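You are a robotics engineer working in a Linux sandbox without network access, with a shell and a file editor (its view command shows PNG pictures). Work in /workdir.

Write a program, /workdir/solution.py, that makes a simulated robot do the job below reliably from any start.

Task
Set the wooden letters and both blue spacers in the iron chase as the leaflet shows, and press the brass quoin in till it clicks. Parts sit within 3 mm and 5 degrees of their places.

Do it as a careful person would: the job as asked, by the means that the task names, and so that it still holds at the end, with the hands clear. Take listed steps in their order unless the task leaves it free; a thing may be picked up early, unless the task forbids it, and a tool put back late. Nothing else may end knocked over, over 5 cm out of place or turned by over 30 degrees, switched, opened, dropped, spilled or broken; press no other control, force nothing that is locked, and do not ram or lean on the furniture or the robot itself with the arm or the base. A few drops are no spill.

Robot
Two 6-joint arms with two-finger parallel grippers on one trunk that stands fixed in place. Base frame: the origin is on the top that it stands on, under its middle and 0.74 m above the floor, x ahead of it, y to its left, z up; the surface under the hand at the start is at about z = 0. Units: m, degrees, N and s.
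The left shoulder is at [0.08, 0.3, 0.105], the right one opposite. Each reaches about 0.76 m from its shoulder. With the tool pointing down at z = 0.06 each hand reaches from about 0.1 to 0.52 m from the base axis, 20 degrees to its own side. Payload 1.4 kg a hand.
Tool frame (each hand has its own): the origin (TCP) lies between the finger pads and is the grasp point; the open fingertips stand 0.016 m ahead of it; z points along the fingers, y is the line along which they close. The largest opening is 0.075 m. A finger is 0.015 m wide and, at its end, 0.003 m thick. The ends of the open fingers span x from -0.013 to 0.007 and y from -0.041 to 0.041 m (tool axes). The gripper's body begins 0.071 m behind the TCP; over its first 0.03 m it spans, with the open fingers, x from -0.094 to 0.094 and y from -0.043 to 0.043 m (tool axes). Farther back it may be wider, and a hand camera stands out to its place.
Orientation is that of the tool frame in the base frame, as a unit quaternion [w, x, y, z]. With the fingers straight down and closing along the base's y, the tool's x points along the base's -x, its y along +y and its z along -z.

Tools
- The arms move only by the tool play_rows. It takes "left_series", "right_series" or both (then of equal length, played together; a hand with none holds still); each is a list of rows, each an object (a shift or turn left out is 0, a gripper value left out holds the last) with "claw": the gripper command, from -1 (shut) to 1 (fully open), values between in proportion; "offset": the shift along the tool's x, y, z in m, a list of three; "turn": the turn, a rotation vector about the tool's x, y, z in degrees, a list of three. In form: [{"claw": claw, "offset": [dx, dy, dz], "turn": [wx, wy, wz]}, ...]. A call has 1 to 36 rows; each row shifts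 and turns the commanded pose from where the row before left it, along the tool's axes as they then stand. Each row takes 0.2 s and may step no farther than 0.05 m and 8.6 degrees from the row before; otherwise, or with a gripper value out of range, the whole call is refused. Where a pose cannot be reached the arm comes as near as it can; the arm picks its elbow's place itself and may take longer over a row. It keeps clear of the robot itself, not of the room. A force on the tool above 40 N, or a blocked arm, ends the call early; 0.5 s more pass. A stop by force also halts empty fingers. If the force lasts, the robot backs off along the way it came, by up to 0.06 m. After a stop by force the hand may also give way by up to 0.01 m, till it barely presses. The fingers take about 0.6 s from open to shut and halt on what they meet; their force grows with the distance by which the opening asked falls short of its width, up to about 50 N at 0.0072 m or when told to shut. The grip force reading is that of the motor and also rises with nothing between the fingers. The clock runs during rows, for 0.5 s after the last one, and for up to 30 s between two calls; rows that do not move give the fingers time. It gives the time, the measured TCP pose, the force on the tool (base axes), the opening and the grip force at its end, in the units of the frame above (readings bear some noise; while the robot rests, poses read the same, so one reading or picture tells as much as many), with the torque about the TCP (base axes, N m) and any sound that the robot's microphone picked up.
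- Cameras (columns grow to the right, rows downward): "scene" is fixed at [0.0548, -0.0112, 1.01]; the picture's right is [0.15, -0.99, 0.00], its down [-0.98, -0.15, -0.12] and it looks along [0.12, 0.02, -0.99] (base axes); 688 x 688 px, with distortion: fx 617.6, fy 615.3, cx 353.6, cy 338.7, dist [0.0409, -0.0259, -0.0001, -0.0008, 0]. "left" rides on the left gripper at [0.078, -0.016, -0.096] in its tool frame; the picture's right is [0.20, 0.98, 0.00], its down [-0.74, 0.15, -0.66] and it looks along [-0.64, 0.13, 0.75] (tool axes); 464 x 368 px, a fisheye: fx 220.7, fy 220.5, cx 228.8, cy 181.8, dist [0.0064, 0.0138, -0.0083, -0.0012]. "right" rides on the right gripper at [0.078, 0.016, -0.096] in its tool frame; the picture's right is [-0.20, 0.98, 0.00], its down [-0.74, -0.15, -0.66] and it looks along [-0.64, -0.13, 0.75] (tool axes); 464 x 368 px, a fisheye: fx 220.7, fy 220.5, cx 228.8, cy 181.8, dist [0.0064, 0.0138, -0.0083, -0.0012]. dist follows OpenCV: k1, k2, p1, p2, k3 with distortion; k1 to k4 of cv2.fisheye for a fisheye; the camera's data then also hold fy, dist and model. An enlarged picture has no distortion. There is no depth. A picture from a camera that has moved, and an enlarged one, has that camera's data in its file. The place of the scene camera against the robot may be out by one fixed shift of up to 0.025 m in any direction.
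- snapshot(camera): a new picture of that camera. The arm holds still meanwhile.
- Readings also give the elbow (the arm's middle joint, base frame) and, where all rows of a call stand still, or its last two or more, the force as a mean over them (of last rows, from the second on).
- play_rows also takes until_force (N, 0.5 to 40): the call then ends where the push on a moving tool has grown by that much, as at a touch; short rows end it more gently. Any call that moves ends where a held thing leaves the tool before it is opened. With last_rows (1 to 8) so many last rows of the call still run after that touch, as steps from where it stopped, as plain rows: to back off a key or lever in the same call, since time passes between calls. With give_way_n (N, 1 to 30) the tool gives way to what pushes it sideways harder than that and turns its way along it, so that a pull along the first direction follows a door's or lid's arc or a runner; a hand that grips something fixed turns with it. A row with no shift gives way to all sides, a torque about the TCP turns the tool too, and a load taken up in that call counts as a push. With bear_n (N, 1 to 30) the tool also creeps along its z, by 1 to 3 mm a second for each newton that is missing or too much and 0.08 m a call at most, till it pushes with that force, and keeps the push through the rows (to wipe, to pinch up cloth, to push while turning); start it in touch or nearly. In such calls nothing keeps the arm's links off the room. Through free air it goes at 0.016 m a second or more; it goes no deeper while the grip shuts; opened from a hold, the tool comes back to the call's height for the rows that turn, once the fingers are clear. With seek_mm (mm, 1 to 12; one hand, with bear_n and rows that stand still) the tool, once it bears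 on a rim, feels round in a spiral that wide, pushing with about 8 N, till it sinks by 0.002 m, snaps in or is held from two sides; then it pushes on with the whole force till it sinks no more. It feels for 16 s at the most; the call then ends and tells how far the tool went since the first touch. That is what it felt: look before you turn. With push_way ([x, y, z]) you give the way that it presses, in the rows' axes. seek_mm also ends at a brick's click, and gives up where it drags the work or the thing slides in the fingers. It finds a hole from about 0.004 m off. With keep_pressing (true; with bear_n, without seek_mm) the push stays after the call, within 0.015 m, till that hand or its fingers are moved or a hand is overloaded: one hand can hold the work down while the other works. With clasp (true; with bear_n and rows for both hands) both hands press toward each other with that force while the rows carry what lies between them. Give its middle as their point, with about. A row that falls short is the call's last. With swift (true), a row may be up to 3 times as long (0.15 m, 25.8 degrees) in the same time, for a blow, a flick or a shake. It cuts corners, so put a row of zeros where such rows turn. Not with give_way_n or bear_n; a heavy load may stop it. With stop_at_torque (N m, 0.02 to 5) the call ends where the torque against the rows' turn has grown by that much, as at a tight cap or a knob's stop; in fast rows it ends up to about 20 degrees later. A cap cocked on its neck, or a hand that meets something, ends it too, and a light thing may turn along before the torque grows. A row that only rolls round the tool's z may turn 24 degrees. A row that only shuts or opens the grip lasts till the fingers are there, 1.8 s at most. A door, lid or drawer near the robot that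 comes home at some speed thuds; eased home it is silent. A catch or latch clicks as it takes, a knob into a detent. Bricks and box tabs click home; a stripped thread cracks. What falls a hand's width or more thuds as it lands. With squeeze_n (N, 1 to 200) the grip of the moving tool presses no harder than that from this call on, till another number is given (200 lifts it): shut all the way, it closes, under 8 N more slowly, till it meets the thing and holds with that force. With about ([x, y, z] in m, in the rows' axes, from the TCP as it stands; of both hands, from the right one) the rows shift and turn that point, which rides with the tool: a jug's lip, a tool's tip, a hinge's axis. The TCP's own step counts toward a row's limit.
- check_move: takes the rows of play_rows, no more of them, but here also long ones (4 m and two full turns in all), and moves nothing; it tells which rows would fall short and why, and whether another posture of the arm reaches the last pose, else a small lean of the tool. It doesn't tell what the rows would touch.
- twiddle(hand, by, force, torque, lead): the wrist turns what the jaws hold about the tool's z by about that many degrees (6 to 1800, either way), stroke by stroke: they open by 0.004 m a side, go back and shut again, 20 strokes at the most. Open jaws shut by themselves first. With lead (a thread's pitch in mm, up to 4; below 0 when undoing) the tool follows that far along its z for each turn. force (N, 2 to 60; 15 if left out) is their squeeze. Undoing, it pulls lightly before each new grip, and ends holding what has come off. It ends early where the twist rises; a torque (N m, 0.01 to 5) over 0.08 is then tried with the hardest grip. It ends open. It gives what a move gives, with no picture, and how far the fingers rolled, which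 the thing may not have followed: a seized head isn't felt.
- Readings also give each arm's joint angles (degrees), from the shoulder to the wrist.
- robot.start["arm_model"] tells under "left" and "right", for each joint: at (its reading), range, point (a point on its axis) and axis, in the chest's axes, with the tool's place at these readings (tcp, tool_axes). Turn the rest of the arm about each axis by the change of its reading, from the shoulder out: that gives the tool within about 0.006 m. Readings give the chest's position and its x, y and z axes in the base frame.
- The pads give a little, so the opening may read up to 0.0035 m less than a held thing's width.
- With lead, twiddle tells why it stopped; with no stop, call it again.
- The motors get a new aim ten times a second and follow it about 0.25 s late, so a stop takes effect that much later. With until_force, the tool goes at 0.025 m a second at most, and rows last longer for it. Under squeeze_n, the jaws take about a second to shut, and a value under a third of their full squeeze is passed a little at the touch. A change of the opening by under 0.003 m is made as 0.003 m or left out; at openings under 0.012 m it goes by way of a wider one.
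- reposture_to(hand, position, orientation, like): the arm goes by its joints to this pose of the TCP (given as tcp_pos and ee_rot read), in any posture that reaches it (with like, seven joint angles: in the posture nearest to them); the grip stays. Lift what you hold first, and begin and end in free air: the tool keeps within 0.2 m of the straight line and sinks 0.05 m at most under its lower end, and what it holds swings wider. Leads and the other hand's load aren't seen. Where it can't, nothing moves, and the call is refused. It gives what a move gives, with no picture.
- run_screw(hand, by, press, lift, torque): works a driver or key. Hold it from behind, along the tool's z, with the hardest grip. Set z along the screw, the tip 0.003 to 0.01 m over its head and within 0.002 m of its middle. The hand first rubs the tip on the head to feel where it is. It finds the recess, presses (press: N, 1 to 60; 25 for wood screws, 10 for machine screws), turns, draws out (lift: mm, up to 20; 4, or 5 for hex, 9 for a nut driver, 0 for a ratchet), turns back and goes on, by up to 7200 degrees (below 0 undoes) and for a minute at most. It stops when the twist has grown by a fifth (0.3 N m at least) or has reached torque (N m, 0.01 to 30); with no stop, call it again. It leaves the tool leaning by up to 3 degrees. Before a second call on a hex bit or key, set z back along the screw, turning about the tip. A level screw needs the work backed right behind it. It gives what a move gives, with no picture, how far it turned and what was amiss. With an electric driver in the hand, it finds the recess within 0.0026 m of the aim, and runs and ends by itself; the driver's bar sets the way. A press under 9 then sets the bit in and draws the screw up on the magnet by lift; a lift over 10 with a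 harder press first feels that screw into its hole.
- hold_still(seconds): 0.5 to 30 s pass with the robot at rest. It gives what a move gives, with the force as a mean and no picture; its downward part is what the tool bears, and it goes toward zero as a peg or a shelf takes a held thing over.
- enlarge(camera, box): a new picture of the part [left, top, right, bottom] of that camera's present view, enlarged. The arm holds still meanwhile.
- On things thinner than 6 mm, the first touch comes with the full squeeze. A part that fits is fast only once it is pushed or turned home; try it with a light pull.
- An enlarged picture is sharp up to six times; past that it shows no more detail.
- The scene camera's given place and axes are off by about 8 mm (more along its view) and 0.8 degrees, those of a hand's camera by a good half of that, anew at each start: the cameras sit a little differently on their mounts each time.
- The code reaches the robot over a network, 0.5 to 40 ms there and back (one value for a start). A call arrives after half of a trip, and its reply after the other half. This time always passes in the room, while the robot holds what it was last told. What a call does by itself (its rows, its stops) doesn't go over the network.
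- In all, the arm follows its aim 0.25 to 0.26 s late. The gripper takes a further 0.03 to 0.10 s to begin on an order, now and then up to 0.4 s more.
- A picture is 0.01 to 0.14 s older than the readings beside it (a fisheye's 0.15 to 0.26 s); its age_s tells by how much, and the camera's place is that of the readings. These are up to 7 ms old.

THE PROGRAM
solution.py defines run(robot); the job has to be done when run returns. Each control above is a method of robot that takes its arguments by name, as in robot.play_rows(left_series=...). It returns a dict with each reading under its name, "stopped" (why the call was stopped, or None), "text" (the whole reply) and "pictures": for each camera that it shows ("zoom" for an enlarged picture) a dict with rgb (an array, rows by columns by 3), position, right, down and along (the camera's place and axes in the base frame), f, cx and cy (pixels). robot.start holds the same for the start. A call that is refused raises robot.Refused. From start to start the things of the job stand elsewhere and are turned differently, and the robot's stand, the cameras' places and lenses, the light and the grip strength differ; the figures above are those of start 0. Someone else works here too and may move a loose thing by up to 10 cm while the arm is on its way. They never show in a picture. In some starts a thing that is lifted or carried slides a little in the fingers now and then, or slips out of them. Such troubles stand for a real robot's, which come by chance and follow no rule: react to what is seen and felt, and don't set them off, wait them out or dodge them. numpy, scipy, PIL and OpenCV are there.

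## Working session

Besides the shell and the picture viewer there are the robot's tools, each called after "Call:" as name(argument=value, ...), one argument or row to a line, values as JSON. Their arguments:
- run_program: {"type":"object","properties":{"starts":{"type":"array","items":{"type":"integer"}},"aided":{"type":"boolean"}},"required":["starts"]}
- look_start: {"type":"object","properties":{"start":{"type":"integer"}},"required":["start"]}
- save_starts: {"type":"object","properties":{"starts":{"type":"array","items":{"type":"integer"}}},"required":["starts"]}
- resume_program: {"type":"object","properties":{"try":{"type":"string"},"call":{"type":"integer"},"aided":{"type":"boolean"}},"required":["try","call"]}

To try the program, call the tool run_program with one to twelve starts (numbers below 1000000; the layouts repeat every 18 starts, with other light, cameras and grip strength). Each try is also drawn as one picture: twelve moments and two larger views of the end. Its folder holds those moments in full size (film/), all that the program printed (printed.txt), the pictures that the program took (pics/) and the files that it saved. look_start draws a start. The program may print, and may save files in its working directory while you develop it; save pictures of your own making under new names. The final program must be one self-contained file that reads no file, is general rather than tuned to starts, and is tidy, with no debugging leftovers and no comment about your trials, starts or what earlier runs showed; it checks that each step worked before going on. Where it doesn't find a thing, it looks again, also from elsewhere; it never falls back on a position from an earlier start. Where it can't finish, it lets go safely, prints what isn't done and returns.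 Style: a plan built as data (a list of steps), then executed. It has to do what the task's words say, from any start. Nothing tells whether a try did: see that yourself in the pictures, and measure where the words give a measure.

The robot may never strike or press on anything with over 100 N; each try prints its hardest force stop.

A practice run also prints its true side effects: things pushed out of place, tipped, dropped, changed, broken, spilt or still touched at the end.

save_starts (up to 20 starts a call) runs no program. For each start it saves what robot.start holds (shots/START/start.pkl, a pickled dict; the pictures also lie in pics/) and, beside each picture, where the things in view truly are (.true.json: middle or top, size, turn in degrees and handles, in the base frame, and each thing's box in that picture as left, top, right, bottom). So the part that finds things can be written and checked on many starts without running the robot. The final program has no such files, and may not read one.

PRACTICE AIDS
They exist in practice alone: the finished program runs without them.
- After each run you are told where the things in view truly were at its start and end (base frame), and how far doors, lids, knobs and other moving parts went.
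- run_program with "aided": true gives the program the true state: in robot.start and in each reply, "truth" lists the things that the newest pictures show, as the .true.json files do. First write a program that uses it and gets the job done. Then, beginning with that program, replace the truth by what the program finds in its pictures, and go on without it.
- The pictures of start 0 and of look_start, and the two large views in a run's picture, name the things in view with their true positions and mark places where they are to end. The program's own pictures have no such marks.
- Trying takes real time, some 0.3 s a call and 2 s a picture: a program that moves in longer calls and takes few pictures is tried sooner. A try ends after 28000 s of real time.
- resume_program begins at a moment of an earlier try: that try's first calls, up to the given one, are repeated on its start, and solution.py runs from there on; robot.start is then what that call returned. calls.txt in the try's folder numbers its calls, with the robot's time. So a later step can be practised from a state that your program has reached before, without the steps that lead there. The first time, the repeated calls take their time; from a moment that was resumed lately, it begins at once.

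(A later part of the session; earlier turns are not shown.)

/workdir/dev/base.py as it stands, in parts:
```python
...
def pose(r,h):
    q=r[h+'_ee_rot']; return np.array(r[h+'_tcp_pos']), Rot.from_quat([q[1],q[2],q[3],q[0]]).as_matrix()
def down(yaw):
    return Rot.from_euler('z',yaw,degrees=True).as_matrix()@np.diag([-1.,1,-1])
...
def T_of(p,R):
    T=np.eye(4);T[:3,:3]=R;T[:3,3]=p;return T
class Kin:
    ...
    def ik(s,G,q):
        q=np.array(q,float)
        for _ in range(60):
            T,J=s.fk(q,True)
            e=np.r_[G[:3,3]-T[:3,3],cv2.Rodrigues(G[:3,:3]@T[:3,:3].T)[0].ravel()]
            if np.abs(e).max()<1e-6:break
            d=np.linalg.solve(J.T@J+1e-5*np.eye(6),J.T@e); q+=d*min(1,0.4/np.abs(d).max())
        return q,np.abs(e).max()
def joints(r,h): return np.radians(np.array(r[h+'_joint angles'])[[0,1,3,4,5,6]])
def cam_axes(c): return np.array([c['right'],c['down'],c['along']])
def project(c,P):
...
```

View /workdir/pics/a.png

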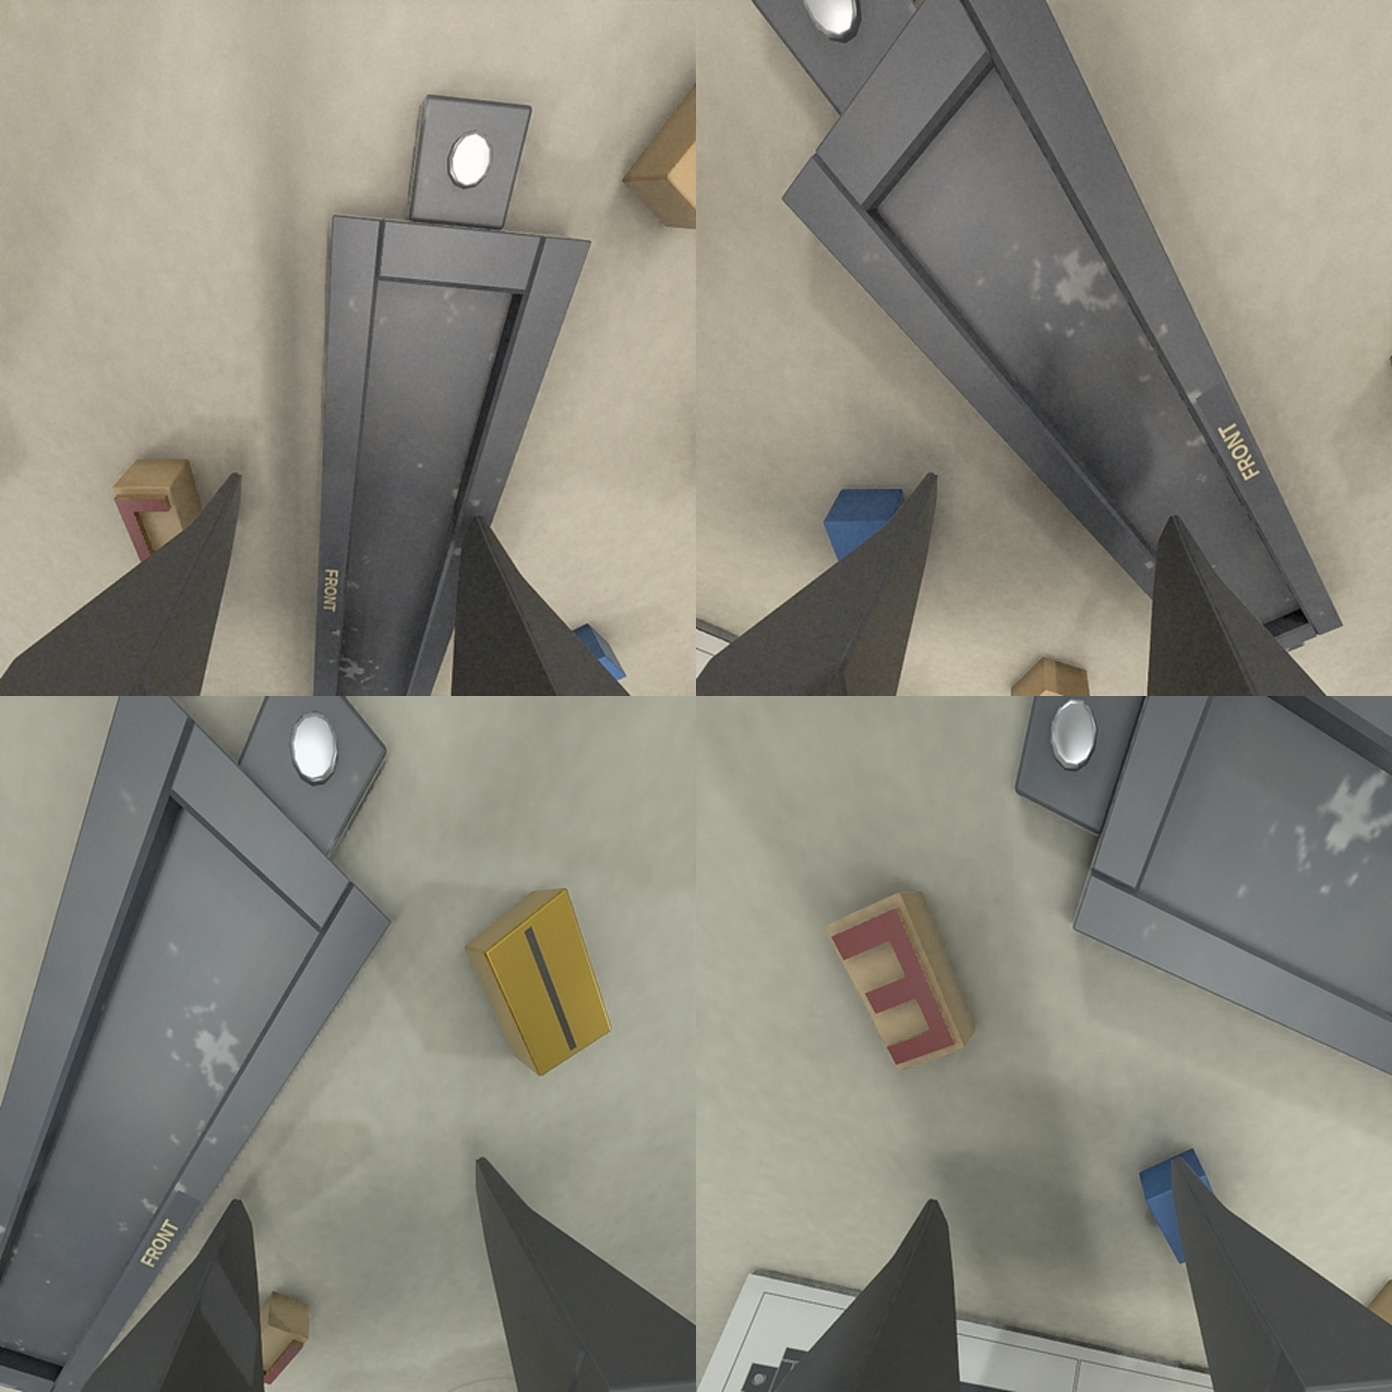

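View /workdir/pics/b.png

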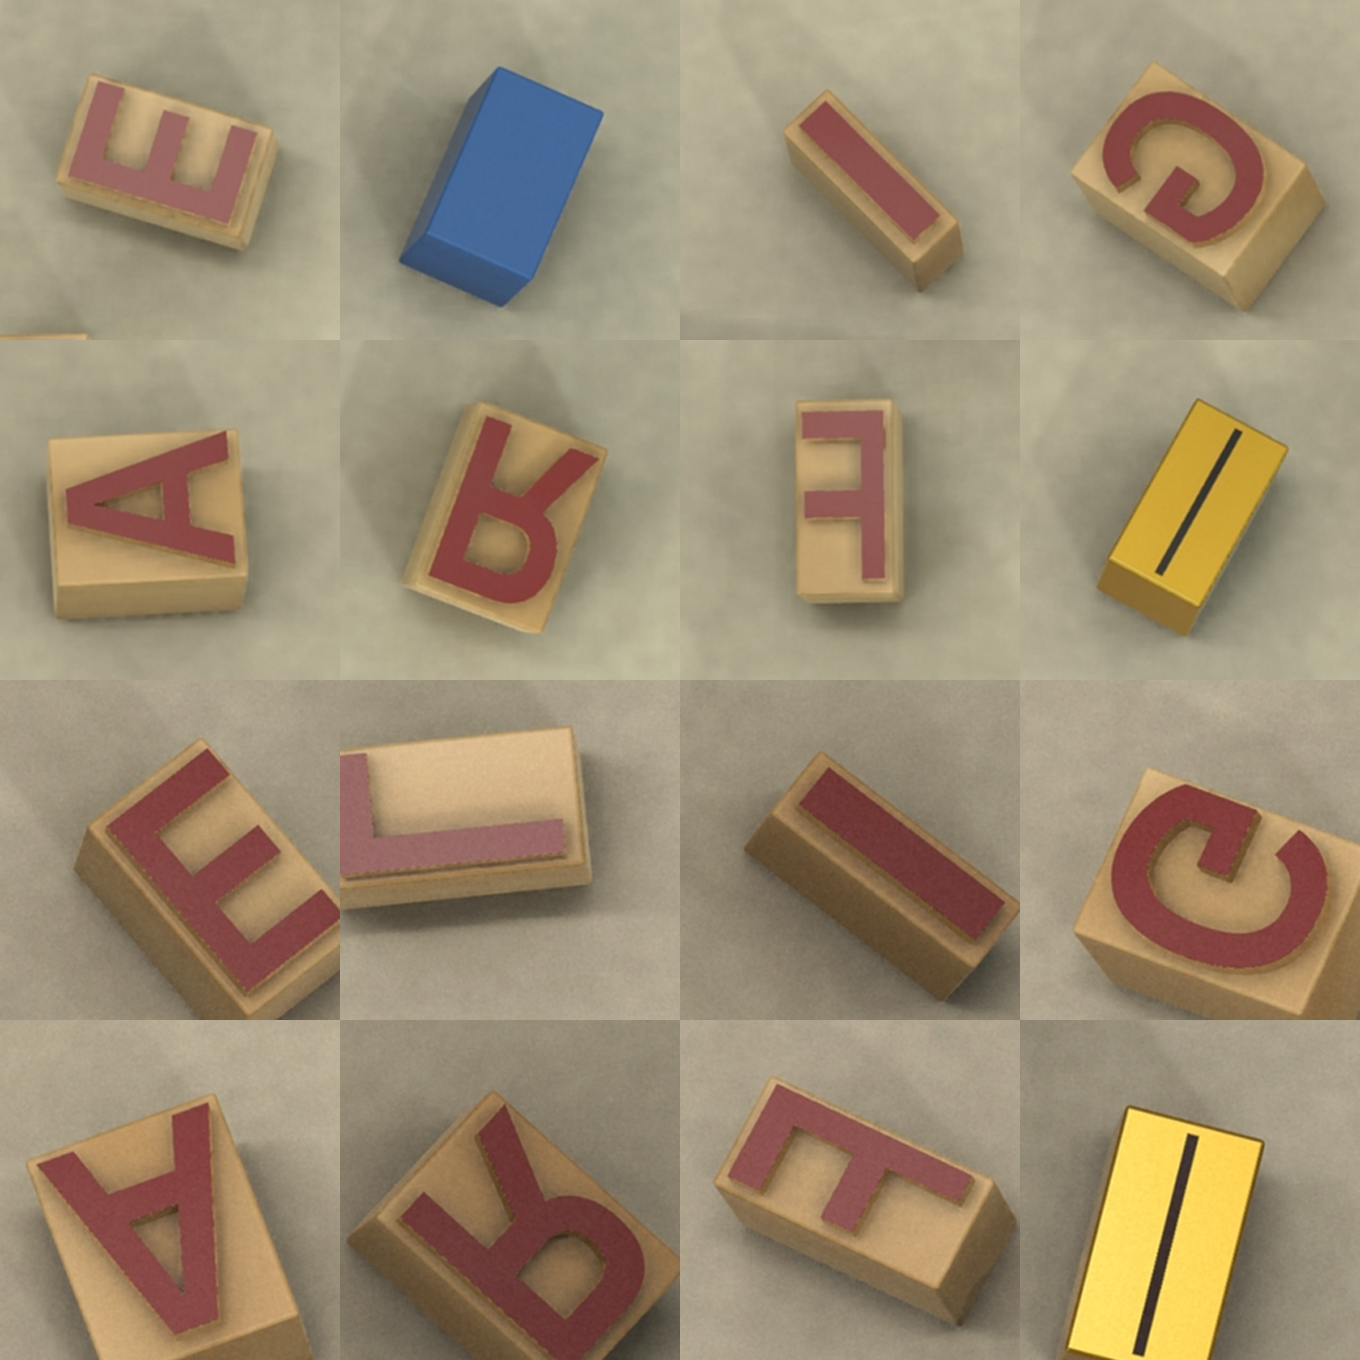

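```bash
cd /workdir; cat > dev/meas1.py <<'E'
import sys; sys.path.insert(0,'dev')
from base import *
from scipy.optimize import least_squares
np.set_printoptions(precision=2,suppress=True,linewidth=170)
def red(im):
    L=np.log(im.astype(np.float32)+6); return L[...,0]-1.6*L[...,1]+0.6*L[...,2]
def ortho(c,centre,yaw,z,half,res):
    n=[int(round(2*h/res)) for h in half]
    gx,gy=np.meshgrid((np.arange(n[0])-(n[0]-1)/2)*res,-(np.arange(n[1])-(n[1]-1)/2)*res)
    cs,sn=np.cos(np.radians(yaw)),np.sin(np.radians(yaw))
    P=np.stack([centre[0]+cs*gx-sn*gy,centre[1]+sn*gx+cs*gy,gx*0+z],-1).reshape(-1,3)
    uv=project(c,P).reshape(n[1],n[0],2).astype(np.float32)
    return cv2.remap(c['rgb'],uv[...,0],uv[...,1],cv2.INTER_CUBIC)
def moved(c,x):
    c=dict(c);R=Rot.from_rotvec(x[3:]).as_matrix();c['position']=c['position']+x[:3]
    for k in('right','down','along'):c[k]=R@c[k]
    return c
def backproj(c,uv,z):
    d=np.c_[(np.atleast_2d(uv)-[c['cx'],c['cy']])/c['f'],np.ones(len(np.atleast_2d(uv)))]@cam_axes(c)
    return c['position']+d*((z-c['position'][2])/d[:,2:])
if __name__=='__main__':
  out=[];cal={}
  for run in('006_start0','006_start3'):
    log=pickle.load(open(f'runs/{run}/log.pkl','rb'))
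    obs=[]
    for t,r in log:
        if t[0]=='block' and 'letter' in t[1]['name']:
            c=r['pictures']['zoom'];th=t[1]
            m=(cv2.GaussianBlur(red(c['rgb']),(0,0),1)>0.25).astype(np.uint8)
            cs,_=cv2.findContours(m,cv2.RETR_EXTERNAL,cv2.CHAIN_APPROX_NONE)
            uv=project(c,th['centre'])[0]
            k=min((k for k in cs if len(k)>150),key=lambda k:np.linalg.norm(k[:,0].mean(0)-uv))[:,0].astype(float)
            P=backproj(c,k,0.023);Rz=Rot.from_euler('z',th['yaw'],degrees=True).as_matrix();L=P@Rz
            mid=Rz@((L.max(0)+L.min(0))/2)
            obs.append((c,project(c,mid)[0],np.r_[th['centre'][:2],0.023],th))
    f=lambda x:np.r_[np.concatenate([(backproj(moved(c,x),uv,0.023)[0]-P)[:2]/0.0003 for c,uv,P,_ in obs]),x[:3]/0.02,x[3:]/0.012]
    s=least_squares(f,np.zeros(6));print(s.x[:3]*1000,np.degrees(s.x[3:]),s.fun[:-6]*0.3);cal[run]=s.x
    row=[]
    for c,uv,P,th in sorted(obs,key=lambda o:o[3]['name']):
        c2=moved(c,s.x);row.append(ortho(c2,backproj(c2,uv,0.023)[0],th['yaw'],0.023,(0.018,0.022),0.00015))
    out.append(np.hstack(row))
  pickle.dump(cal,open('dev/cal.pkl','wb'))
  cv2.imwrite('pics/a.png',np.vstack(out)[...,::-1])
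E
python3 dev/meas1.py; fc-list | grep -i -E "liberation|arial|arimo" | head
```

```text
[  8.13  -1.38 -11.28] [-0.77  0.83 -0.83] [-0.26 -0.27  0.13  0.25  0.26 -0.15  0.19 -0.14 -0.06  0.21 -0.12  0.   -0.13  0.11]
[ 3.5  -6.99 -8.94] [ 0.11  0.67 -0.03] [-0.11  0.32  0.11 -0.3   0.17 -0.23  0.1  -0.19  0.08  0.52 -0.27  0.01 -0.09 -0.14]bash: fc-list: command not found
```

View /workdir/pics/a.png

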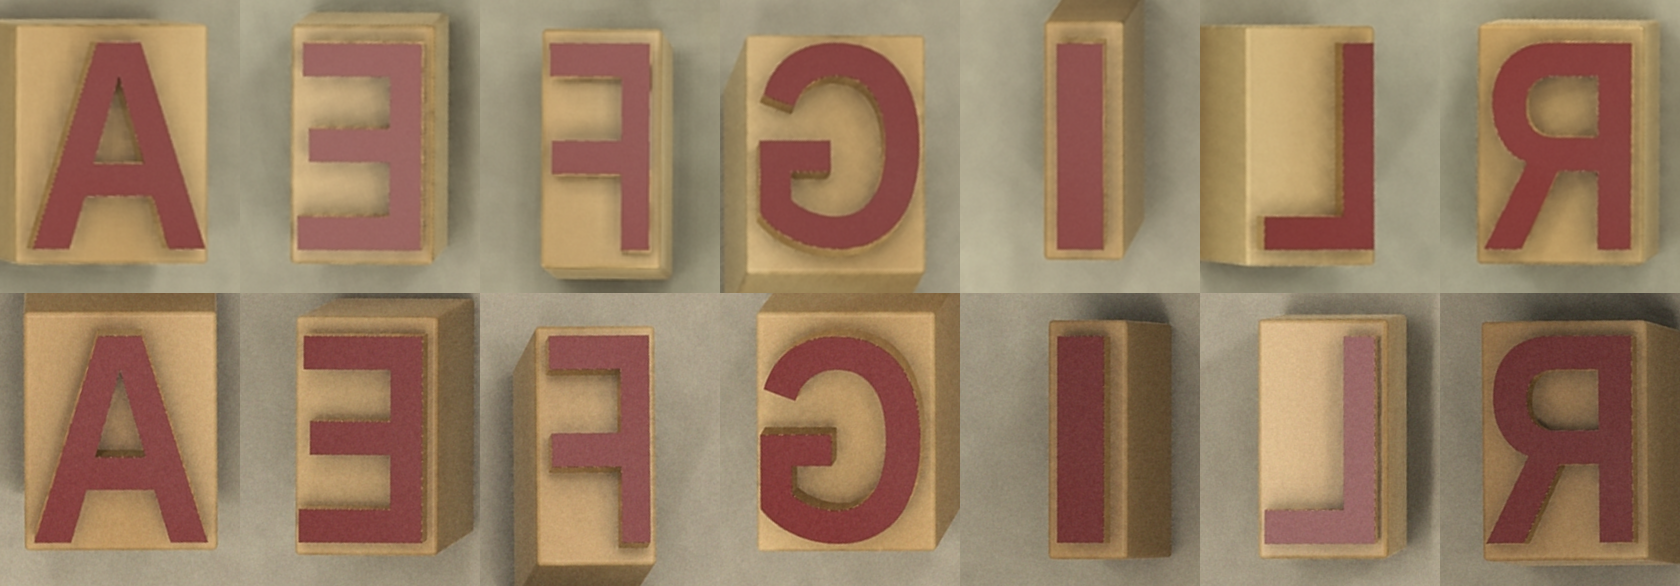

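```bash
cd /workdir; cat > dev/meas2.py <<'E'
from meas1 import *
cal=pickle.load(open('dev/cal.pkl','rb'))
acc={};res=0.00005;chs=[]
for run in('006_start0','006_start3'):
    log=pickle.load(open(f'runs/{run}/log.pkl','rb'))
    for t,r in log:
        if t[0]=='block' and 'letter' in t[1]['name']:
            c=moved(r['pictures']['zoom'],cal[run]);th=t[1];cen=np.array(th['centre'][:2]);yaw=th['yaw']
            for it in range(3):
                o=ortho(c,cen,yaw,0.023,(0.018,0.02),res);f=cv2.GaussianBlur(red(o),(0,0),2)
                hi=np.median(f[f>0.25]);lo=np.median(f[(f<0.2)]);f=np.clip((f-lo)/(hi-lo),0,1)
                ys,xs=np.nonzero(f>0.5);d=np.array([(xs.max()+xs.min())/2-359.5,-((ys.max()+ys.min())/2-399.5)])*res
                cen=cen+Rot.from_euler('z',yaw,degrees=True).as_matrix()[:2,:2]@d
            acc.setdefault(th['name'][7].upper(),[]).append(f)
        if t=='chase':
            c=moved(r['pictures']['zoom'],cal[run]);g=c['rgb'].mean(2)
            m=cv2.morphologyEx((g<125).astype(np.uint8),cv2.MORPH_OPEN,np.ones((5,5)))
            k=max(cv2.findContours(m,cv2.RETR_EXTERNAL,cv2.CHAIN_APPROX_NONE)[0],key=cv2.contourArea)[:,0]
            P=backproj(c,k,0.012);rect=cv2.minAreaRect((P[:,:2]*1000).astype(np.float32));print(rect)
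            cen0=np.array(rect[0])/1000;yaw0=rect[2] if rect[1][0]>rect[1][1] else rect[2]-90
            if yaw0>0:yaw0-=180
        if t=='chasepart':
            c=moved(r['pictures']['zoom'],cal[run]);chs.append(ortho(c,cen0,yaw0,0.012,(0.15,0.036),0.0001))
for k,v in acc.items():
    f=np.mean(v,0);cs,hier=cv2.findContours((f>0.5).astype(np.uint8),cv2.RETR_CCOMP,cv2.CHAIN_APPROX_NONE)
    for kk in cs:
        if len(kk)<100:continue
        p=cv2.approxPolyDP(kk,2.6 if k in'GR' else 7,True)[:,0]
        print(k,[(round((x-359.5)*res*1000,1).item(),round(-(y-399.5)*res*1000,1).item()) for x,y in p.astype(float)])
ims=[]
for j in (0,3):
    a,b,c=chs[j:j+3]
    im=np.hstack([a[:,:650],b[:,1200:1800],c[:,-650:]]);im=np.clip((im.astype(float)-30)*2,0,255).astype(np.uint8);ims.append(im)
    for name,o,sl in(('left',a,slice(330,390)),('right',c,slice(330,390))):
        g=cv2.GaussianBlur(o.mean(2),(0,0),1)[260:300].mean(0);d=np.gradient(g)
        xs=[i for i in range(1,len(d)-1) if abs(d[i])>0.8 and abs(d[i])>=abs(d[i-1]) and abs(d[i])>abs(d[i+1]) and (i<480 if name=='left' else i>2520)]
        print(name,[(round((x-1499.5)/10,2),round(d[x].item(),1)) for x in xs])
    for name,o,sl in(('l',a,slice(500,600)),('r',c,slice(2460,2520))):
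        g=cv2.GaussianBlur(o.mean(2),(0,0),1)[:,sl].mean(1);d=np.gradient(g)
        xs=[i for i in range(1,len(d)-1) if abs(d[i])>0.7 and abs(d[i])>=abs(d[i-1]) and abs(d[i])>abs(d[i+1])]
        print(name,[(round(-(x-359.5)/10,2),round(d[x].item(),1)) for x in xs])
cv2.imwrite('pics/a.png',cv2.resize(np.vstack(ims)[...,::-1],None,fx=0.75,fy=0.75,interpolation=cv2.INTER_AREA))
E
PYTHONPATH=dev python3 dev/meas2.py
```

```text
Traceback (most recent call last):
  File "/workdir/dev/meas2.py", line 1, in <module>
    from meas1 import *
  File "/workdir/dev/meas1.py", line 2, in <module>
    from base import *
  File "/workdir/dev/base.py", line 1, in <module>
    import numpy as np, cv2, pickle, time
ModuleNotFoundError: No module named 'cv2'
```

View /workdir/pics/a.png

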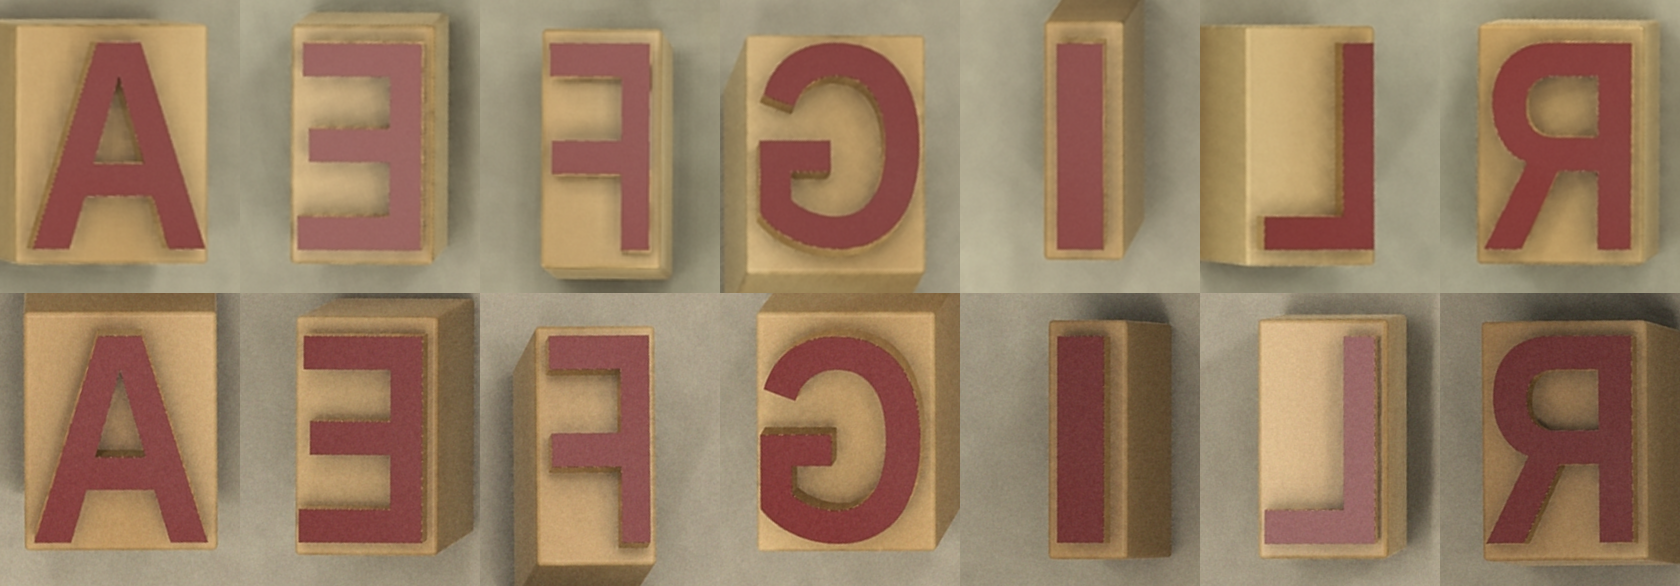

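```bash
cd /workdir; python3 dev/meas2.py
```

```text
((276.07403564453125, 28.99034881591797), (70.8595199584961, 286.1253662109375), 0.16443206369876862)
((275.0066223144531, 29.03636932373047), (285.7984924316406, 70.02693176269531), 89.953857421875)
E [(-8.3, 15.4), (-8.1, 10.6), (4.5, 10.3), (4.3, 2.8), (-7.3, 2.7), (-7.6, 0.1), (-7.3, -2.1), (4.3, -2.4), (4.5, -9.4), (4.1, -10.5), (-9.0, -10.5), (-9.2, -15.2), (8.9, -15.4), (9.1, 15.3)]
L [(7.9, 15.4), (4.1, 15.5), (3.6, 14.9), (3.4, -10.3), (-8.0, -10.6), (-8.0, -15.4), (8.1, -15.3)]
I [(-3.2, 15.4), (-3.4, -15.1), (-2.8, -15.5), (3.0, -15.5), (3.5, -14.7), (3.4, 15.0), (2.8, 15.4)]
G [(-2.3, 15.4), (-5.0, 14.8), (-6.7, 14.0), (-8.2, 13.0), (-10.1, 10.7), (-10.9, 9.2), (-11.3, 7.8), (-9.3, 6.8), (-6.9, 6.1), (-6.0, 7.8), (-4.7, 9.2), (-3.7, 9.9), (-2.2, 10.4), (-1.3, 10.6), (1.0, 10.5), (2.6, 10.0), (3.9, 9.1), (5.1, 7.8), (5.9, 6.3), (6.7, 3.5), (6.9, 0.6), (6.9, -1.9), (6.1, -5.7), (5.1, -7.6), (4.4, -8.6), (3.0, -9.7), (2.0, -10.2), (0.1, -10.6), (-1.6, -10.6), (-4.3, -10.0), (-6.3, -8.9), (-7.2, -8.0), (-7.3, -4.3), (-6.9, -3.9), (-1.5, -3.7), (-1.5, 0.5), (-1.7, 0.7), (-11.7, 0.7), (-11.9, 0.5), (-11.9, -1.7), (-11.9, -9.7), (-11.7, -10.4), (-10.1, -12.1), (-8.3, -13.3), (-6.3, -14.3), (-2.8, -15.3), (1.3, -15.4), (3.8, -14.9), (5.9, -13.9), (7.4, -12.9), (8.3, -11.9), (9.8, -9.8), (10.9, -7.3), (11.7, -3.4), (11.9, 0.3), (11.7, 3.5), (11.3, 6.1), (10.4, 8.6), (9.1, 10.9), (7.0, 13.1), (4.4, 14.6), (2.9, 15.1), (1.0, 15.4)]
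A [(-3.2, 15.3), (-12.7, -15.3), (-7.6, -15.4), (-5.0, -7.6), (5.1, -7.8), (7.6, -15.3), (12.7, -15.3), (3.1, 15.3)]
A [(-0.2, 9.6), (2.1, 3.1), (3.4, -2.7), (-3.7, -2.5)]
R [(-5.7, 14.5), (-7.2, 13.5), (-8.7, 11.8), (-9.4, 10.3), (-9.7, 9.1), (-10.0, 6.2), (-9.6, 3.1), (-8.6, 0.8), (-7.4, -0.9), (-5.0, -2.4), (-4.9, -2.8), (-10.8, -14.9), (-10.8, -15.4), (-9.1, -15.5), (-5.6, -15.4), (-4.4, -13.2), (-0.2, -4.0), (0.2, -3.7), (5.4, -3.7), (5.8, -4.0), (6.0, -15.3), (7.2, -15.5), (10.5, -15.3), (10.8, -14.8), (10.6, 15.3), (10.3, 15.5), (-1.7, 15.5), (-3.5, 15.3)]
R [(-4.2, 9.1), (-3.2, 9.9), (-1.4, 10.5), (5.6, 10.5), (5.8, 10.1), (5.8, 1.6), (5.3, 1.3), (-0.9, 1.3), (-2.1, 1.4), (-3.4, 2.0), (-4.3, 2.9), (-4.7, 3.7), (-5.0, 5.2), (-4.9, 7.3)]
F [(-7.4, 15.4), (-7.4, 10.6), (2.7, 10.5), (3.2, 9.1), (3.0, 1.1), (-7.0, 0.7), (-7.1, -3.9), (3.0, -4.2), (3.3, -15.3), (7.3, -15.4), (7.3, 15.3)]
left [(-146.45, -0.9), (-143.25, 1.3), (-142.65, -17.0), (-142.05, 8.9), (-122.65, -5.4), (-122.25, 7.0), (-111.75, -9.5), (-111.15, 0.9), (-110.35, -4.5), (-109.15, 8.6), (-108.55, -1.4)]
right [(107.45, -6.0), (107.95, 2.2), (109.25, 8.5), (119.75, -4.9), (121.95, 0.8), (140.45, -6.2), (141.15, 16.8), (141.65, -0.8), (142.65, 1.2)]
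l [(32.85, 0.9), (32.35, -12.0), (31.85, 5.0), (31.45, -0.7), (22.15, 0.9), (21.55, -10.1), (20.95, 0.8), (20.05, -3.9), (18.05, 4.8), (17.05, 3.9), (-16.75, -11.6), (-17.75, 13.1), (-18.25, -1.2), (-28.25, -8.6), (-28.75, 4.3), (-29.25, -0.7), (-30.35, -3.6), (-30.75, 4.7), (-31.35, -3.1), (-32.75, 1.0), (-33.85, 6.8)]
r [(32.45, 1.5), (31.95, -11.4), (31.45, 3.6), (21.15, -6.4), (19.65, -4.8), (17.55, 2.7), (16.45, 2.5), (-16.65, 0.8), (-17.25, -9.7), (-18.15, 11.1), (-18.75, -1.0), (-28.65, -5.2), (-29.15, 5.1), (-29.75, -0.7), (-30.85, -4.9), (-31.25, 4.1), (-31.85, -1.4), (-34.35, 3.9), (-35.15, 0.9)]
left [(-145.75, 43.9), (-143.85, -1.6), (-142.75, -25.0), (-142.15, 10.3), (-122.65, -9.8), (-122.35, 11.6), (-121.95, -1.2), (-112.25, 1.3), (-111.85, -13.4), (-111.35, 1.0), (-110.35, -3.9), (-109.55, -1.4), (-109.15, 12.2), (-108.65, -1.1), (-107.35, 1.4), (-105.55, 1.4)]
right [(106.15, -1.0), (106.75, 1.2), (107.25, -11.7), (107.85, 3.0), (108.25, -0.8), (109.15, 11.7), (119.25, 1.0), (119.65, -8.5), (120.05, 1.7), (121.05, 1.2), (121.95, 1.2), (135.35, 0.8), (140.15, -6.3), (140.85, 17.8), (141.35, -1.5), (141.95, 2.4), (142.55, 1.8), (143.25, 0.8), (146.35, 0.8)]
l [(33.95, -0.8), (33.25, -16.4), (32.85, 8.7), (32.45, -0.8), (22.85, 0.9), (22.45, -12.9), (21.95, 0.8), (20.85, -6.0), (18.45, 3.1), (17.75, 8.2), (-15.95, -15.3), (-16.85, 16.9), (-17.35, -1.4), (-26.95, 0.8), (-27.45, -13.9), (-27.85, 5.2), (-28.95, -0.8), (-29.75, -4.8), (-30.15, 5.1), (-30.85, -4.3), (-31.35, 1.5), (-31.75, 0.8), (-32.45, 1.3), (-33.25, 13.6), (-34.25, 1.1)]
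r [(34.35, -0.8), (33.95, -0.7), (33.15, -16.5), (32.75, 7.1), (22.85, 1.0), (22.45, -9.4), (21.85, 0.8), (20.85, -8.2), (18.85, -0.9), (18.45, 2.6), (17.75, 6.5), (16.85, 1.3), (-15.95, -12.5), (-16.85, 15.2), (-17.35, -0.9), (-26.95, 1.0), (-27.45, -10.1), (-27.85, 5.1), (-29.75, -5.3), (-30.05, 3.4), (-30.85, -4.0), (-31.55, 1.3), (-32.35, 1.1), (-33.15, 10.8), (-34.45, 1.4)]
```

View /workdir/pics/a.png

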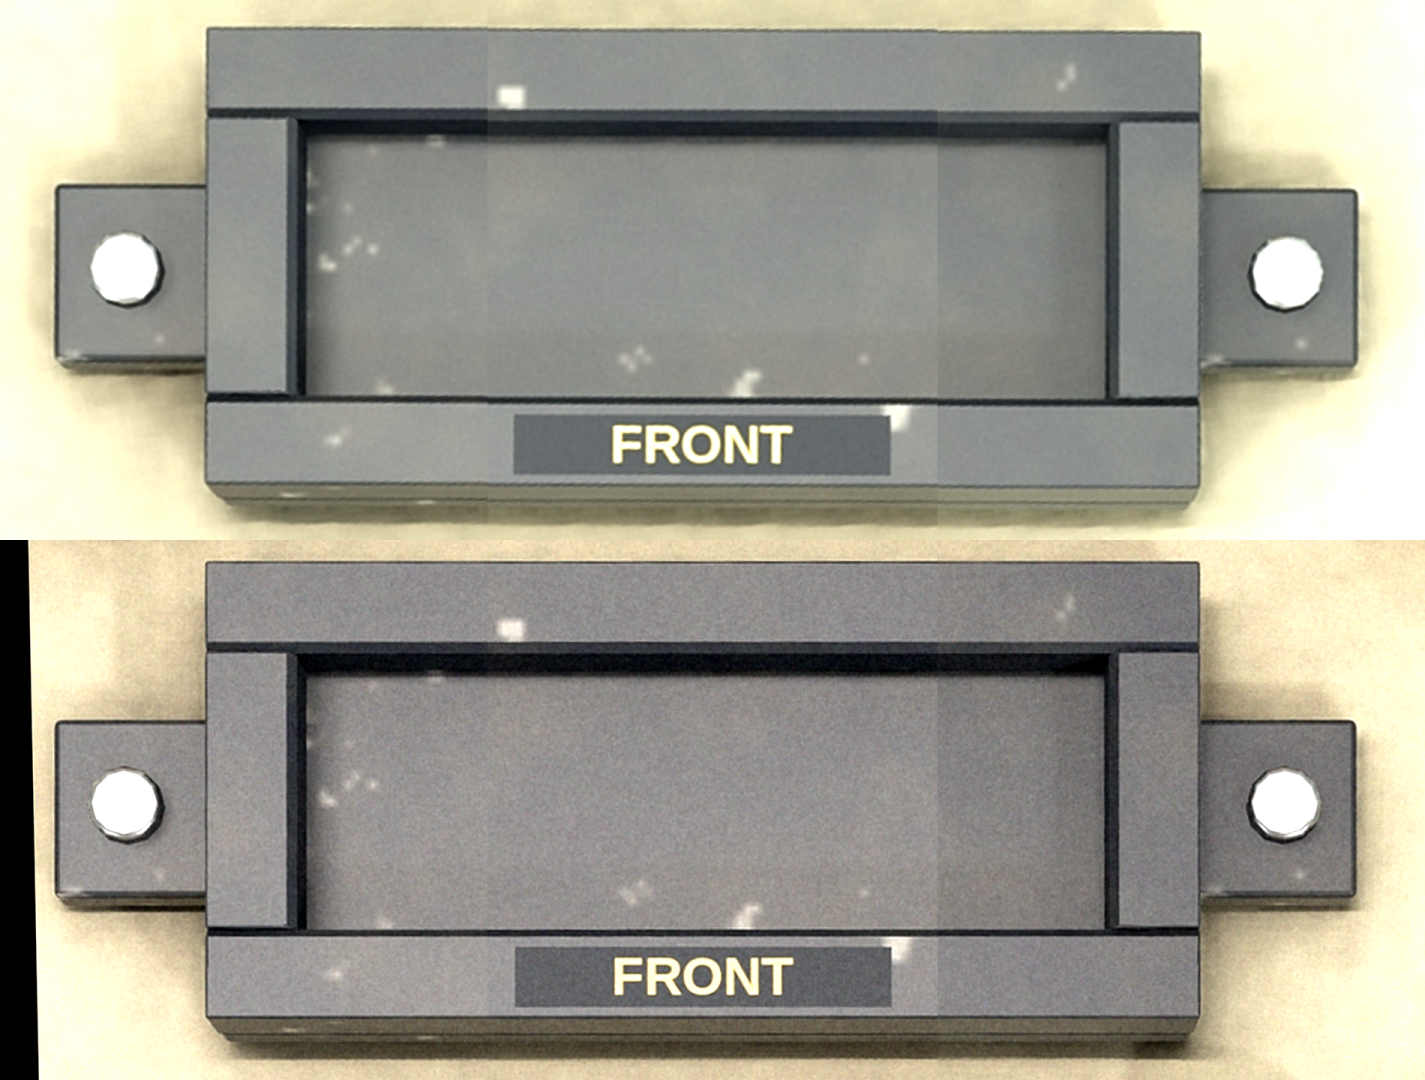

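```bash
cd /workdir; cat dev/base.py > solution.py; cat >> solution.py <<'E'
def quat(R):
    q=Rot.from_matrix(R).as_quat();return [q[3],q[0],q[1],q[2]]
def run(robot):
    log=[('start',robot.start)];h='right'
    K=Kin(robot.start,h)
    def rep(p,R,tag):
        t0=time.time()
        r=robot.reposture_to(hand=h,position=list(map(float,p)),orientation=list(map(float,quat(R))))
        show(tag,r,T_of(p,R));return r
    def show(tag,r,G):
        q=joints(r,h);qc,e=K.ik(G,q);p,R=pose(r,h)
        print(tag,r['time_s'],np.round((p-G[:3,3])*1000,1),np.round(np.degrees(q),1),np.round(np.degrees(q-qc),2),r[h+'_contact_force'],r['stopped']);r['cmd']=G;log.append((tag,r))
    c=robot.start['pictures']['scene']
    def zoom(r,tag):
        p,R=pose(r,h);uv=project(c,p-R[:,2]*0.03)[0];half=70
        u=int(np.clip(uv[0],half,688-half));v=int(np.clip(uv[1],half,688-half))
        z=robot.enlarge(camera='scene',box=[u-half,v-half,u+half,v+half]);z['r']=r;log.append((tag,z))
    P=np.array([0.33,-0.2,0.12])
    r=rep(P,down(30),'rep');print(r['text'][-300:])
    for i in range(2): r=robot.play_rows(right_series=[{}]*3);show('zero',r,T_of(P,down(30)))
    r=rep(P,down(30),'same')
    r=rep(P+[0,0,-0.02],down(30),'down20')
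    r=rep(P+[0,0,-0.04],down(30),'down40')
    r=rep(P+[0,0,-0.02],down(30),'up20')
    # level tool, seen from the scene camera
    P=np.array([0.30,-0.02,0.30]);z=np.array([0.55,0.8,0.2]);view=P-c['position'];view/=np.linalg.norm(view)
    z-=view*(z@view);z/=np.linalg.norm(z);x=-view;R=np.c_[x,np.cross(z,x),z]
    for claw in(1,-0.04):
        robot.play_rows(right_series=[{'claw':claw}])
        for roll in(0,45,90,-45,-90):
            try:
                r=rep(P,R@Rot.from_euler('z',roll,degrees=True).as_matrix(),'level');zoom(r,'finger')
            except robot.Refused as e: print('refused',roll,e)
    for claw in(1,0.5,-0.04,-0.5,-1):
        r=robot.play_rows(right_series=[{'claw':claw}])
        z=robot.enlarge(camera='right',box=[132,100,332,300]);z['r']=r;log.append(('own',z))
    pickle.dump(log,open('log.pkl','wb'))
E
python3 - <<'E'
import sys; sys.path.insert(0,'dev')
from base import *
for h in('left','right'):
  o=[]
  for i in range(18):
    s=pickle.load(open(f'shots/{i}/start.pkl','rb'));c=s['pictures'][h];p,R=pose(s,h)
    g=c['rgb'].max(2);m=cv2.morphologyEx((g<95).astype(np.uint8),cv2.MORPH_OPEN,np.ones((2,2)))
    n,lab=cv2.connectedComponents(m);m=lab==lab[300,232]
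    tips=[]
    for a,b in((140,190),(265,310)):
        ys,xs=np.nonzero(m[110:,a:b]);k=ys.argmin();tips+=[int(xs[k]+a),int(ys[k]+110)]
    o.append(tips)
  print(h,o)
  print(np.round(R.T@(c['position']-p),4),np.round(cam_axes(c)@R,3).tolist(),project(c,[p+R@[0,y,0.016] for y in(-0.0385,0.0385)]).round(1).tolist())
E
```

```text
left [[167, 141, 292, 162], [163, 153, 291, 138], [168, 140, 290, 119], [170, 145, 292, 166], [167, 143, 288, 164], [166, 135, 290, 156], [168, 149, 285, 169], [155, 138, 282, 159], [140, 110, 265, 110], [170, 136, 292, 158], [140, 110, 265, 110], [174, 142, 291, 129], [162, 146, 284, 167], [161, 143, 290, 167], [170, 147, 288, 168], [167, 144, 291, 163], [156, 142, 286, 166], [167, 141, 289, 162]]
[ 0.0788 -0.0155 -0.0953] [[0.204, 0.979, 0.002], [-0.738, 0.155, -0.657], [-0.644, 0.132, 0.754]] [[166.6, 151.7], [285.2, 171.7]]
right [[160, 158, 281, 136], [140, 110, 265, 110], [169, 165, 286, 145], [170, 160, 293, 140], [140, 110, 265, 110], [157, 159, 281, 136], [170, 167, 300, 144], [171, 163, 293, 142], [140, 110, 265, 110], [140, 110, 265, 110], [170, 165, 293, 144], [140, 110, 265, 110], [164, 163, 282, 143], [140, 110, 265, 110], [167, 157, 294, 136], [169, 162, 291, 141], [140, 110, 265, 110], [163, 165, 281, 144]]
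[ 0.0777  0.0154 -0.0961] [[-0.202, 0.979, 0.002], [-0.74, -0.152, -0.656], [-0.642, -0.134, 0.755]] [[172.7, 169.9], [291.4, 150.2]]
```

Call:
run_program(
  starts=[3],
)

```text
start 3: the program ran to its end; ended at 13 s after 29 calls; force stops 0; side effects: none; picture: runs/007_start3/film.png
truly, at the start (base frame, m): blue spacer middle [0.374, -0.016, 0.01], turned -39.0 degrees; letter e block middle [0.335, -0.129, 0.012], turned 128.0 degrees; letter l block middle [0.189, 0.058, 0.012], turned -175.0 degrees; letter i block middle [0.295, -0.221, 0.012], turned 140.0 degrees; letter g block middle [0.423, 0.251, 0.012], turned 158.0 degrees; letter a block middle [0.391, 0.113, 0.012], turned 110.0 degrees; letter r block middle [0.202, -0.234, 0.012], turned 135.0 degrees; letter f block middle [0.332, 0.175, 0.012], turned -27.0 degrees; blue spacer middle [0.332, -0.295, 0.01], turned 170.0 degrees; spring quoin middle [0.206, -0.104, 0.01], turned 74.0 degrees; paper fence middle [0.427, 0.36, 0.008], turned -90.0 degrees; thumb nut middle [0.342, 0.355, 0.008], turned -90.0 degrees; bearing block middle [0.348, 0.42, 0.018], turned -88.0 degrees; bearing cap middle [0.442, 0.42, 0.008], turned -93.0 degrees; thumb nut middle [0.257, 0.355, 0.008], turned -90.0 degrees; bearing block middle [0.256, 0.42, 0.018], turned -92.0 degrees
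truly, at the end (base frame, m): blue spacer middle [0.374, -0.016, 0.01], turned -39.0 degrees; letter e block middle [0.335, -0.129, 0.012], turned 128.0 degrees; letter l block middle [0.189, 0.058, 0.012], turned -175.0 degrees; letter i block middle [0.295, -0.221, 0.012], turned 140.0 degrees; letter g block middle [0.423, 0.251, 0.012], turned 158.0 degrees; letter a block middle [0.391, 0.113, 0.012], turned 110.0 degrees; letter r block middle [0.202, -0.234, 0.012], turned 135.0 degrees; letter f block middle [0.332, 0.175, 0.012], turned -27.0 degrees; blue spacer middle [0.332, -0.295, 0.01], turned 170.0 degrees; spring quoin middle [0.206, -0.104, 0.01], turned 74.0 degrees; paper fence middle [0.427, 0.36, 0.008], turned -90.0 degrees; thumb nut middle [0.342, 0.355, 0.008], turned -90.0 degrees; bearing block middle [0.348, 0.42, 0.018], turned -88.0 degrees; bearing cap middle [0.442, 0.42, 0.008], turned -93.0 degrees; thumb nut middle [0.257, 0.355, 0.008], turned -90.0 degrees; bearing block middle [0.256, 0.42, 0.018], turned -92.0 degrees
rep 1.0 [-2.8  1.1  1. ] [21.6 13.7 90.3 77.3 89.6 -6.9] [-0.02  0.75 -0.99  1.53 -0.4   1.48] [2.0, 1.1, 0.9] None
t_force: [2.0, 1.1, 0.9]
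right_moment: [0.0, -0.01, -0.05]
right_width: 0.075
right_grip_force: 0.1
right_joint angles: [21.6, 13.7, 0.0, 90.3, 77.3, 89.6, -6.9]
right_elbow: [0.137, -0.27, 0.3609]
chest position: [-0.0, -0.0001, 0.105]
chest axes: [[1.0, 0.0, 0.0], [0.0, 1.0, 0.0], [0.0, 0.0, 1.0]]
zero 2.1 [-0.9  1.7 -0.9] [21.7 13.7 90.7 76.4 89.6 -7.9] [ 0.08  0.75 -0.59  0.63 -0.4   0.48] [1.3, 1.4, 0.2] None
zero 3.2 [-0.9  1.7 -0.9] [21.7 13.7 90.7 76.4 89.6 -7.9] [ 0.08  0.75 -0.59  0.63 -0.4   0.48] [1.1, 1.2, 1.5] None
same 3.9 [-0.9  1.7 -0.9] [21.7 13.7 90.7 76.4 89.6 -7.9] [ 0.08  0.75 -0.59  0.63 -0.4   0.48] [1.4, 0.1, 0.4] None
down20 4.7 [-3.2  0.6  2.6] [21.7 13.7 94.6 73.  89.7 -7.9] [ 0.08  0.54 -0.99  1.73 -0.3   0.48] [1.9, 1.3, 1.9] None
down40 5.5 [-2.9  0.7  4.8] [21.7 13.7 98.4 68.6 89.7 -8. ] [ 0.08 -0.   -1.09  1.78 -0.3   0.38] [0.9, 0.8, 1.5] None
up20 6.2 [-0.3  1.8 -7.1] [21.7 13.7 96.6 70.  89.7 -8. ] [ 0.08  0.54  1.01 -1.27 -0.3   0.38] [-1.2, 0.4, -1.7] None
refused 0 it found no way there; nothing moved
refused 45 it found no way there; nothing moved
refused 90 it found no way there; nothing moved
refused -45 it found no way there; nothing moved
refused -90 it found no way there; nothing moved
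refused 0 it found no way there; nothing moved
refused 45 it found no way there; nothing moved
refused 90 it found no way there; nothing moved
refused -45 it found no way there; nothing moved
refused -90 it found no way there; nothing moved
```

```bash
cd /workdir; python3 - <<'E'
import sys; sys.path.insert(0,'dev')
from base import *
np.set_printoptions(precision=2,suppress=True,linewidth=170)
s=pickle.load(open('shots/3/start.pkl','rb'));K=Kin(s,'right');c=s['pictures']['scene']
for P in ([0.3,0.05,0.25],[0.28,0.1,0.2],[0.3,0.1,0.3],[0.33,0.05,0.2]):
  P=np.array(P)
  for z in ([0.55,0.8,0],[0.3,0.9,0],[0,1,0]):
    z=np.array(z,float);view=P-c['position'];view/=np.linalg.norm(view)
    z-=view*(z@view);z/=np.linalg.norm(z);x=-view;R=np.c_[x,np.cross(z,x),z]
    q,e=K.ik(T_of(P,R),np.radians([55,0,120,-30,90,0]));print(P,z,np.degrees(q),e,project(c,P))
E
```

```text
[0.3  0.05 0.25] [0.5  0.83 0.24] [ 51.41  10.42 151.   -85.24  82.65 167.39] 8.068647416870078e-10 [[294.94 220.13]]
[0.3  0.05 0.25] [0.26 0.95 0.16] [ 42.78   8.44 147.23 -76.59  58.75 168.19] 1.416119665975657e-09 [[294.94 220.13]]
[0.3  0.05 0.25] [-0.02  1.    0.06] [ 35.93   9.71 138.21 -64.4   34.79 165.88] 1.0539181749535942e-09 [[294.94 220.13]]
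[0.28 0.1  0.2 ] [0.51 0.82 0.26] [ 61.19  30.23 144.33 -99.84  92.86 168.99] 1.341248778707893e-09 [[248.45 256.59]]
[0.28 0.1  0.2 ] [0.26 0.94 0.21] [ 52.76  27.26 143.29 -93.27  68.73 170.61] 4.369891337674403e-09 [[248.45 256.59]]
[0.28 0.1  0.2 ] [-0.04  0.99  0.12] [ 45.24  26.3  136.65 -83.1   43.56 170.41] 1.0445937115299841e-08 [[248.45 256.59]]
[0.3 0.1 0.3] [0.48 0.82 0.31] [ 56.95  11.62 137.17 -76.76  87.4  167.49] 7.679114427672218e-10 [[233.71 201.74]]
[0.3 0.1 0.3] [0.24 0.94 0.23] [ 49.13  10.23 134.06 -69.44  64.06 168.97] 1.7118416545391923e-09 [[233.71 201.74]]
[0.3 0.1 0.3] [-0.05  0.99  0.13] [ 42.5   12.32 125.45 -59.67  40.19 168.2 ] 2.333839566048823e-09 [[233.71 201.74]]
[0.33 0.05 0.2 ] [0.5  0.83 0.24] [ 46.58  27.36 147.51 -99.06  77.71 167.77] 4.866759772959028e-10 [[298.52 208.41]]
[0.33 0.05 0.2 ] [0.26 0.95 0.16] [ 38.85  24.48 143.85 -89.7   54.75 168.2 ] 1.0336038691605154e-09 [[298.52 208.41]]
[0.33 0.05 0.2 ] [-0.02  1.    0.06] [ 32.91  23.57 135.13 -75.18  31.81 165.25] 1.2773956337142067e-09 [[298.52 208.41]]
```

```bash
cd /workdir; python3 - <<'E'
s=open('solution.py').read()
s=s.replace("P=np.array([0.30,-0.02,0.30]);z=np.array([0.55,0.8,0.2])","P=np.array([0.30,0.1,0.30]);z=np.array([0.3,0.9,0.])").replace("x=-view","x=view")
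s=s.replace("    for claw in(1,-0.04):\n","    rep(np.array([0.3,-0.1,0.25]),Rot.from_rotvec([45,-25,0],degrees=True).as_matrix()@down(60),'mid')\n    for claw in(1,-0.04):\n").replace("(0,45,90,-45,-90)","(-90,-45,0,45,90)")
open('solution.py','w').write(s)
E
```

```text
(no output)
```

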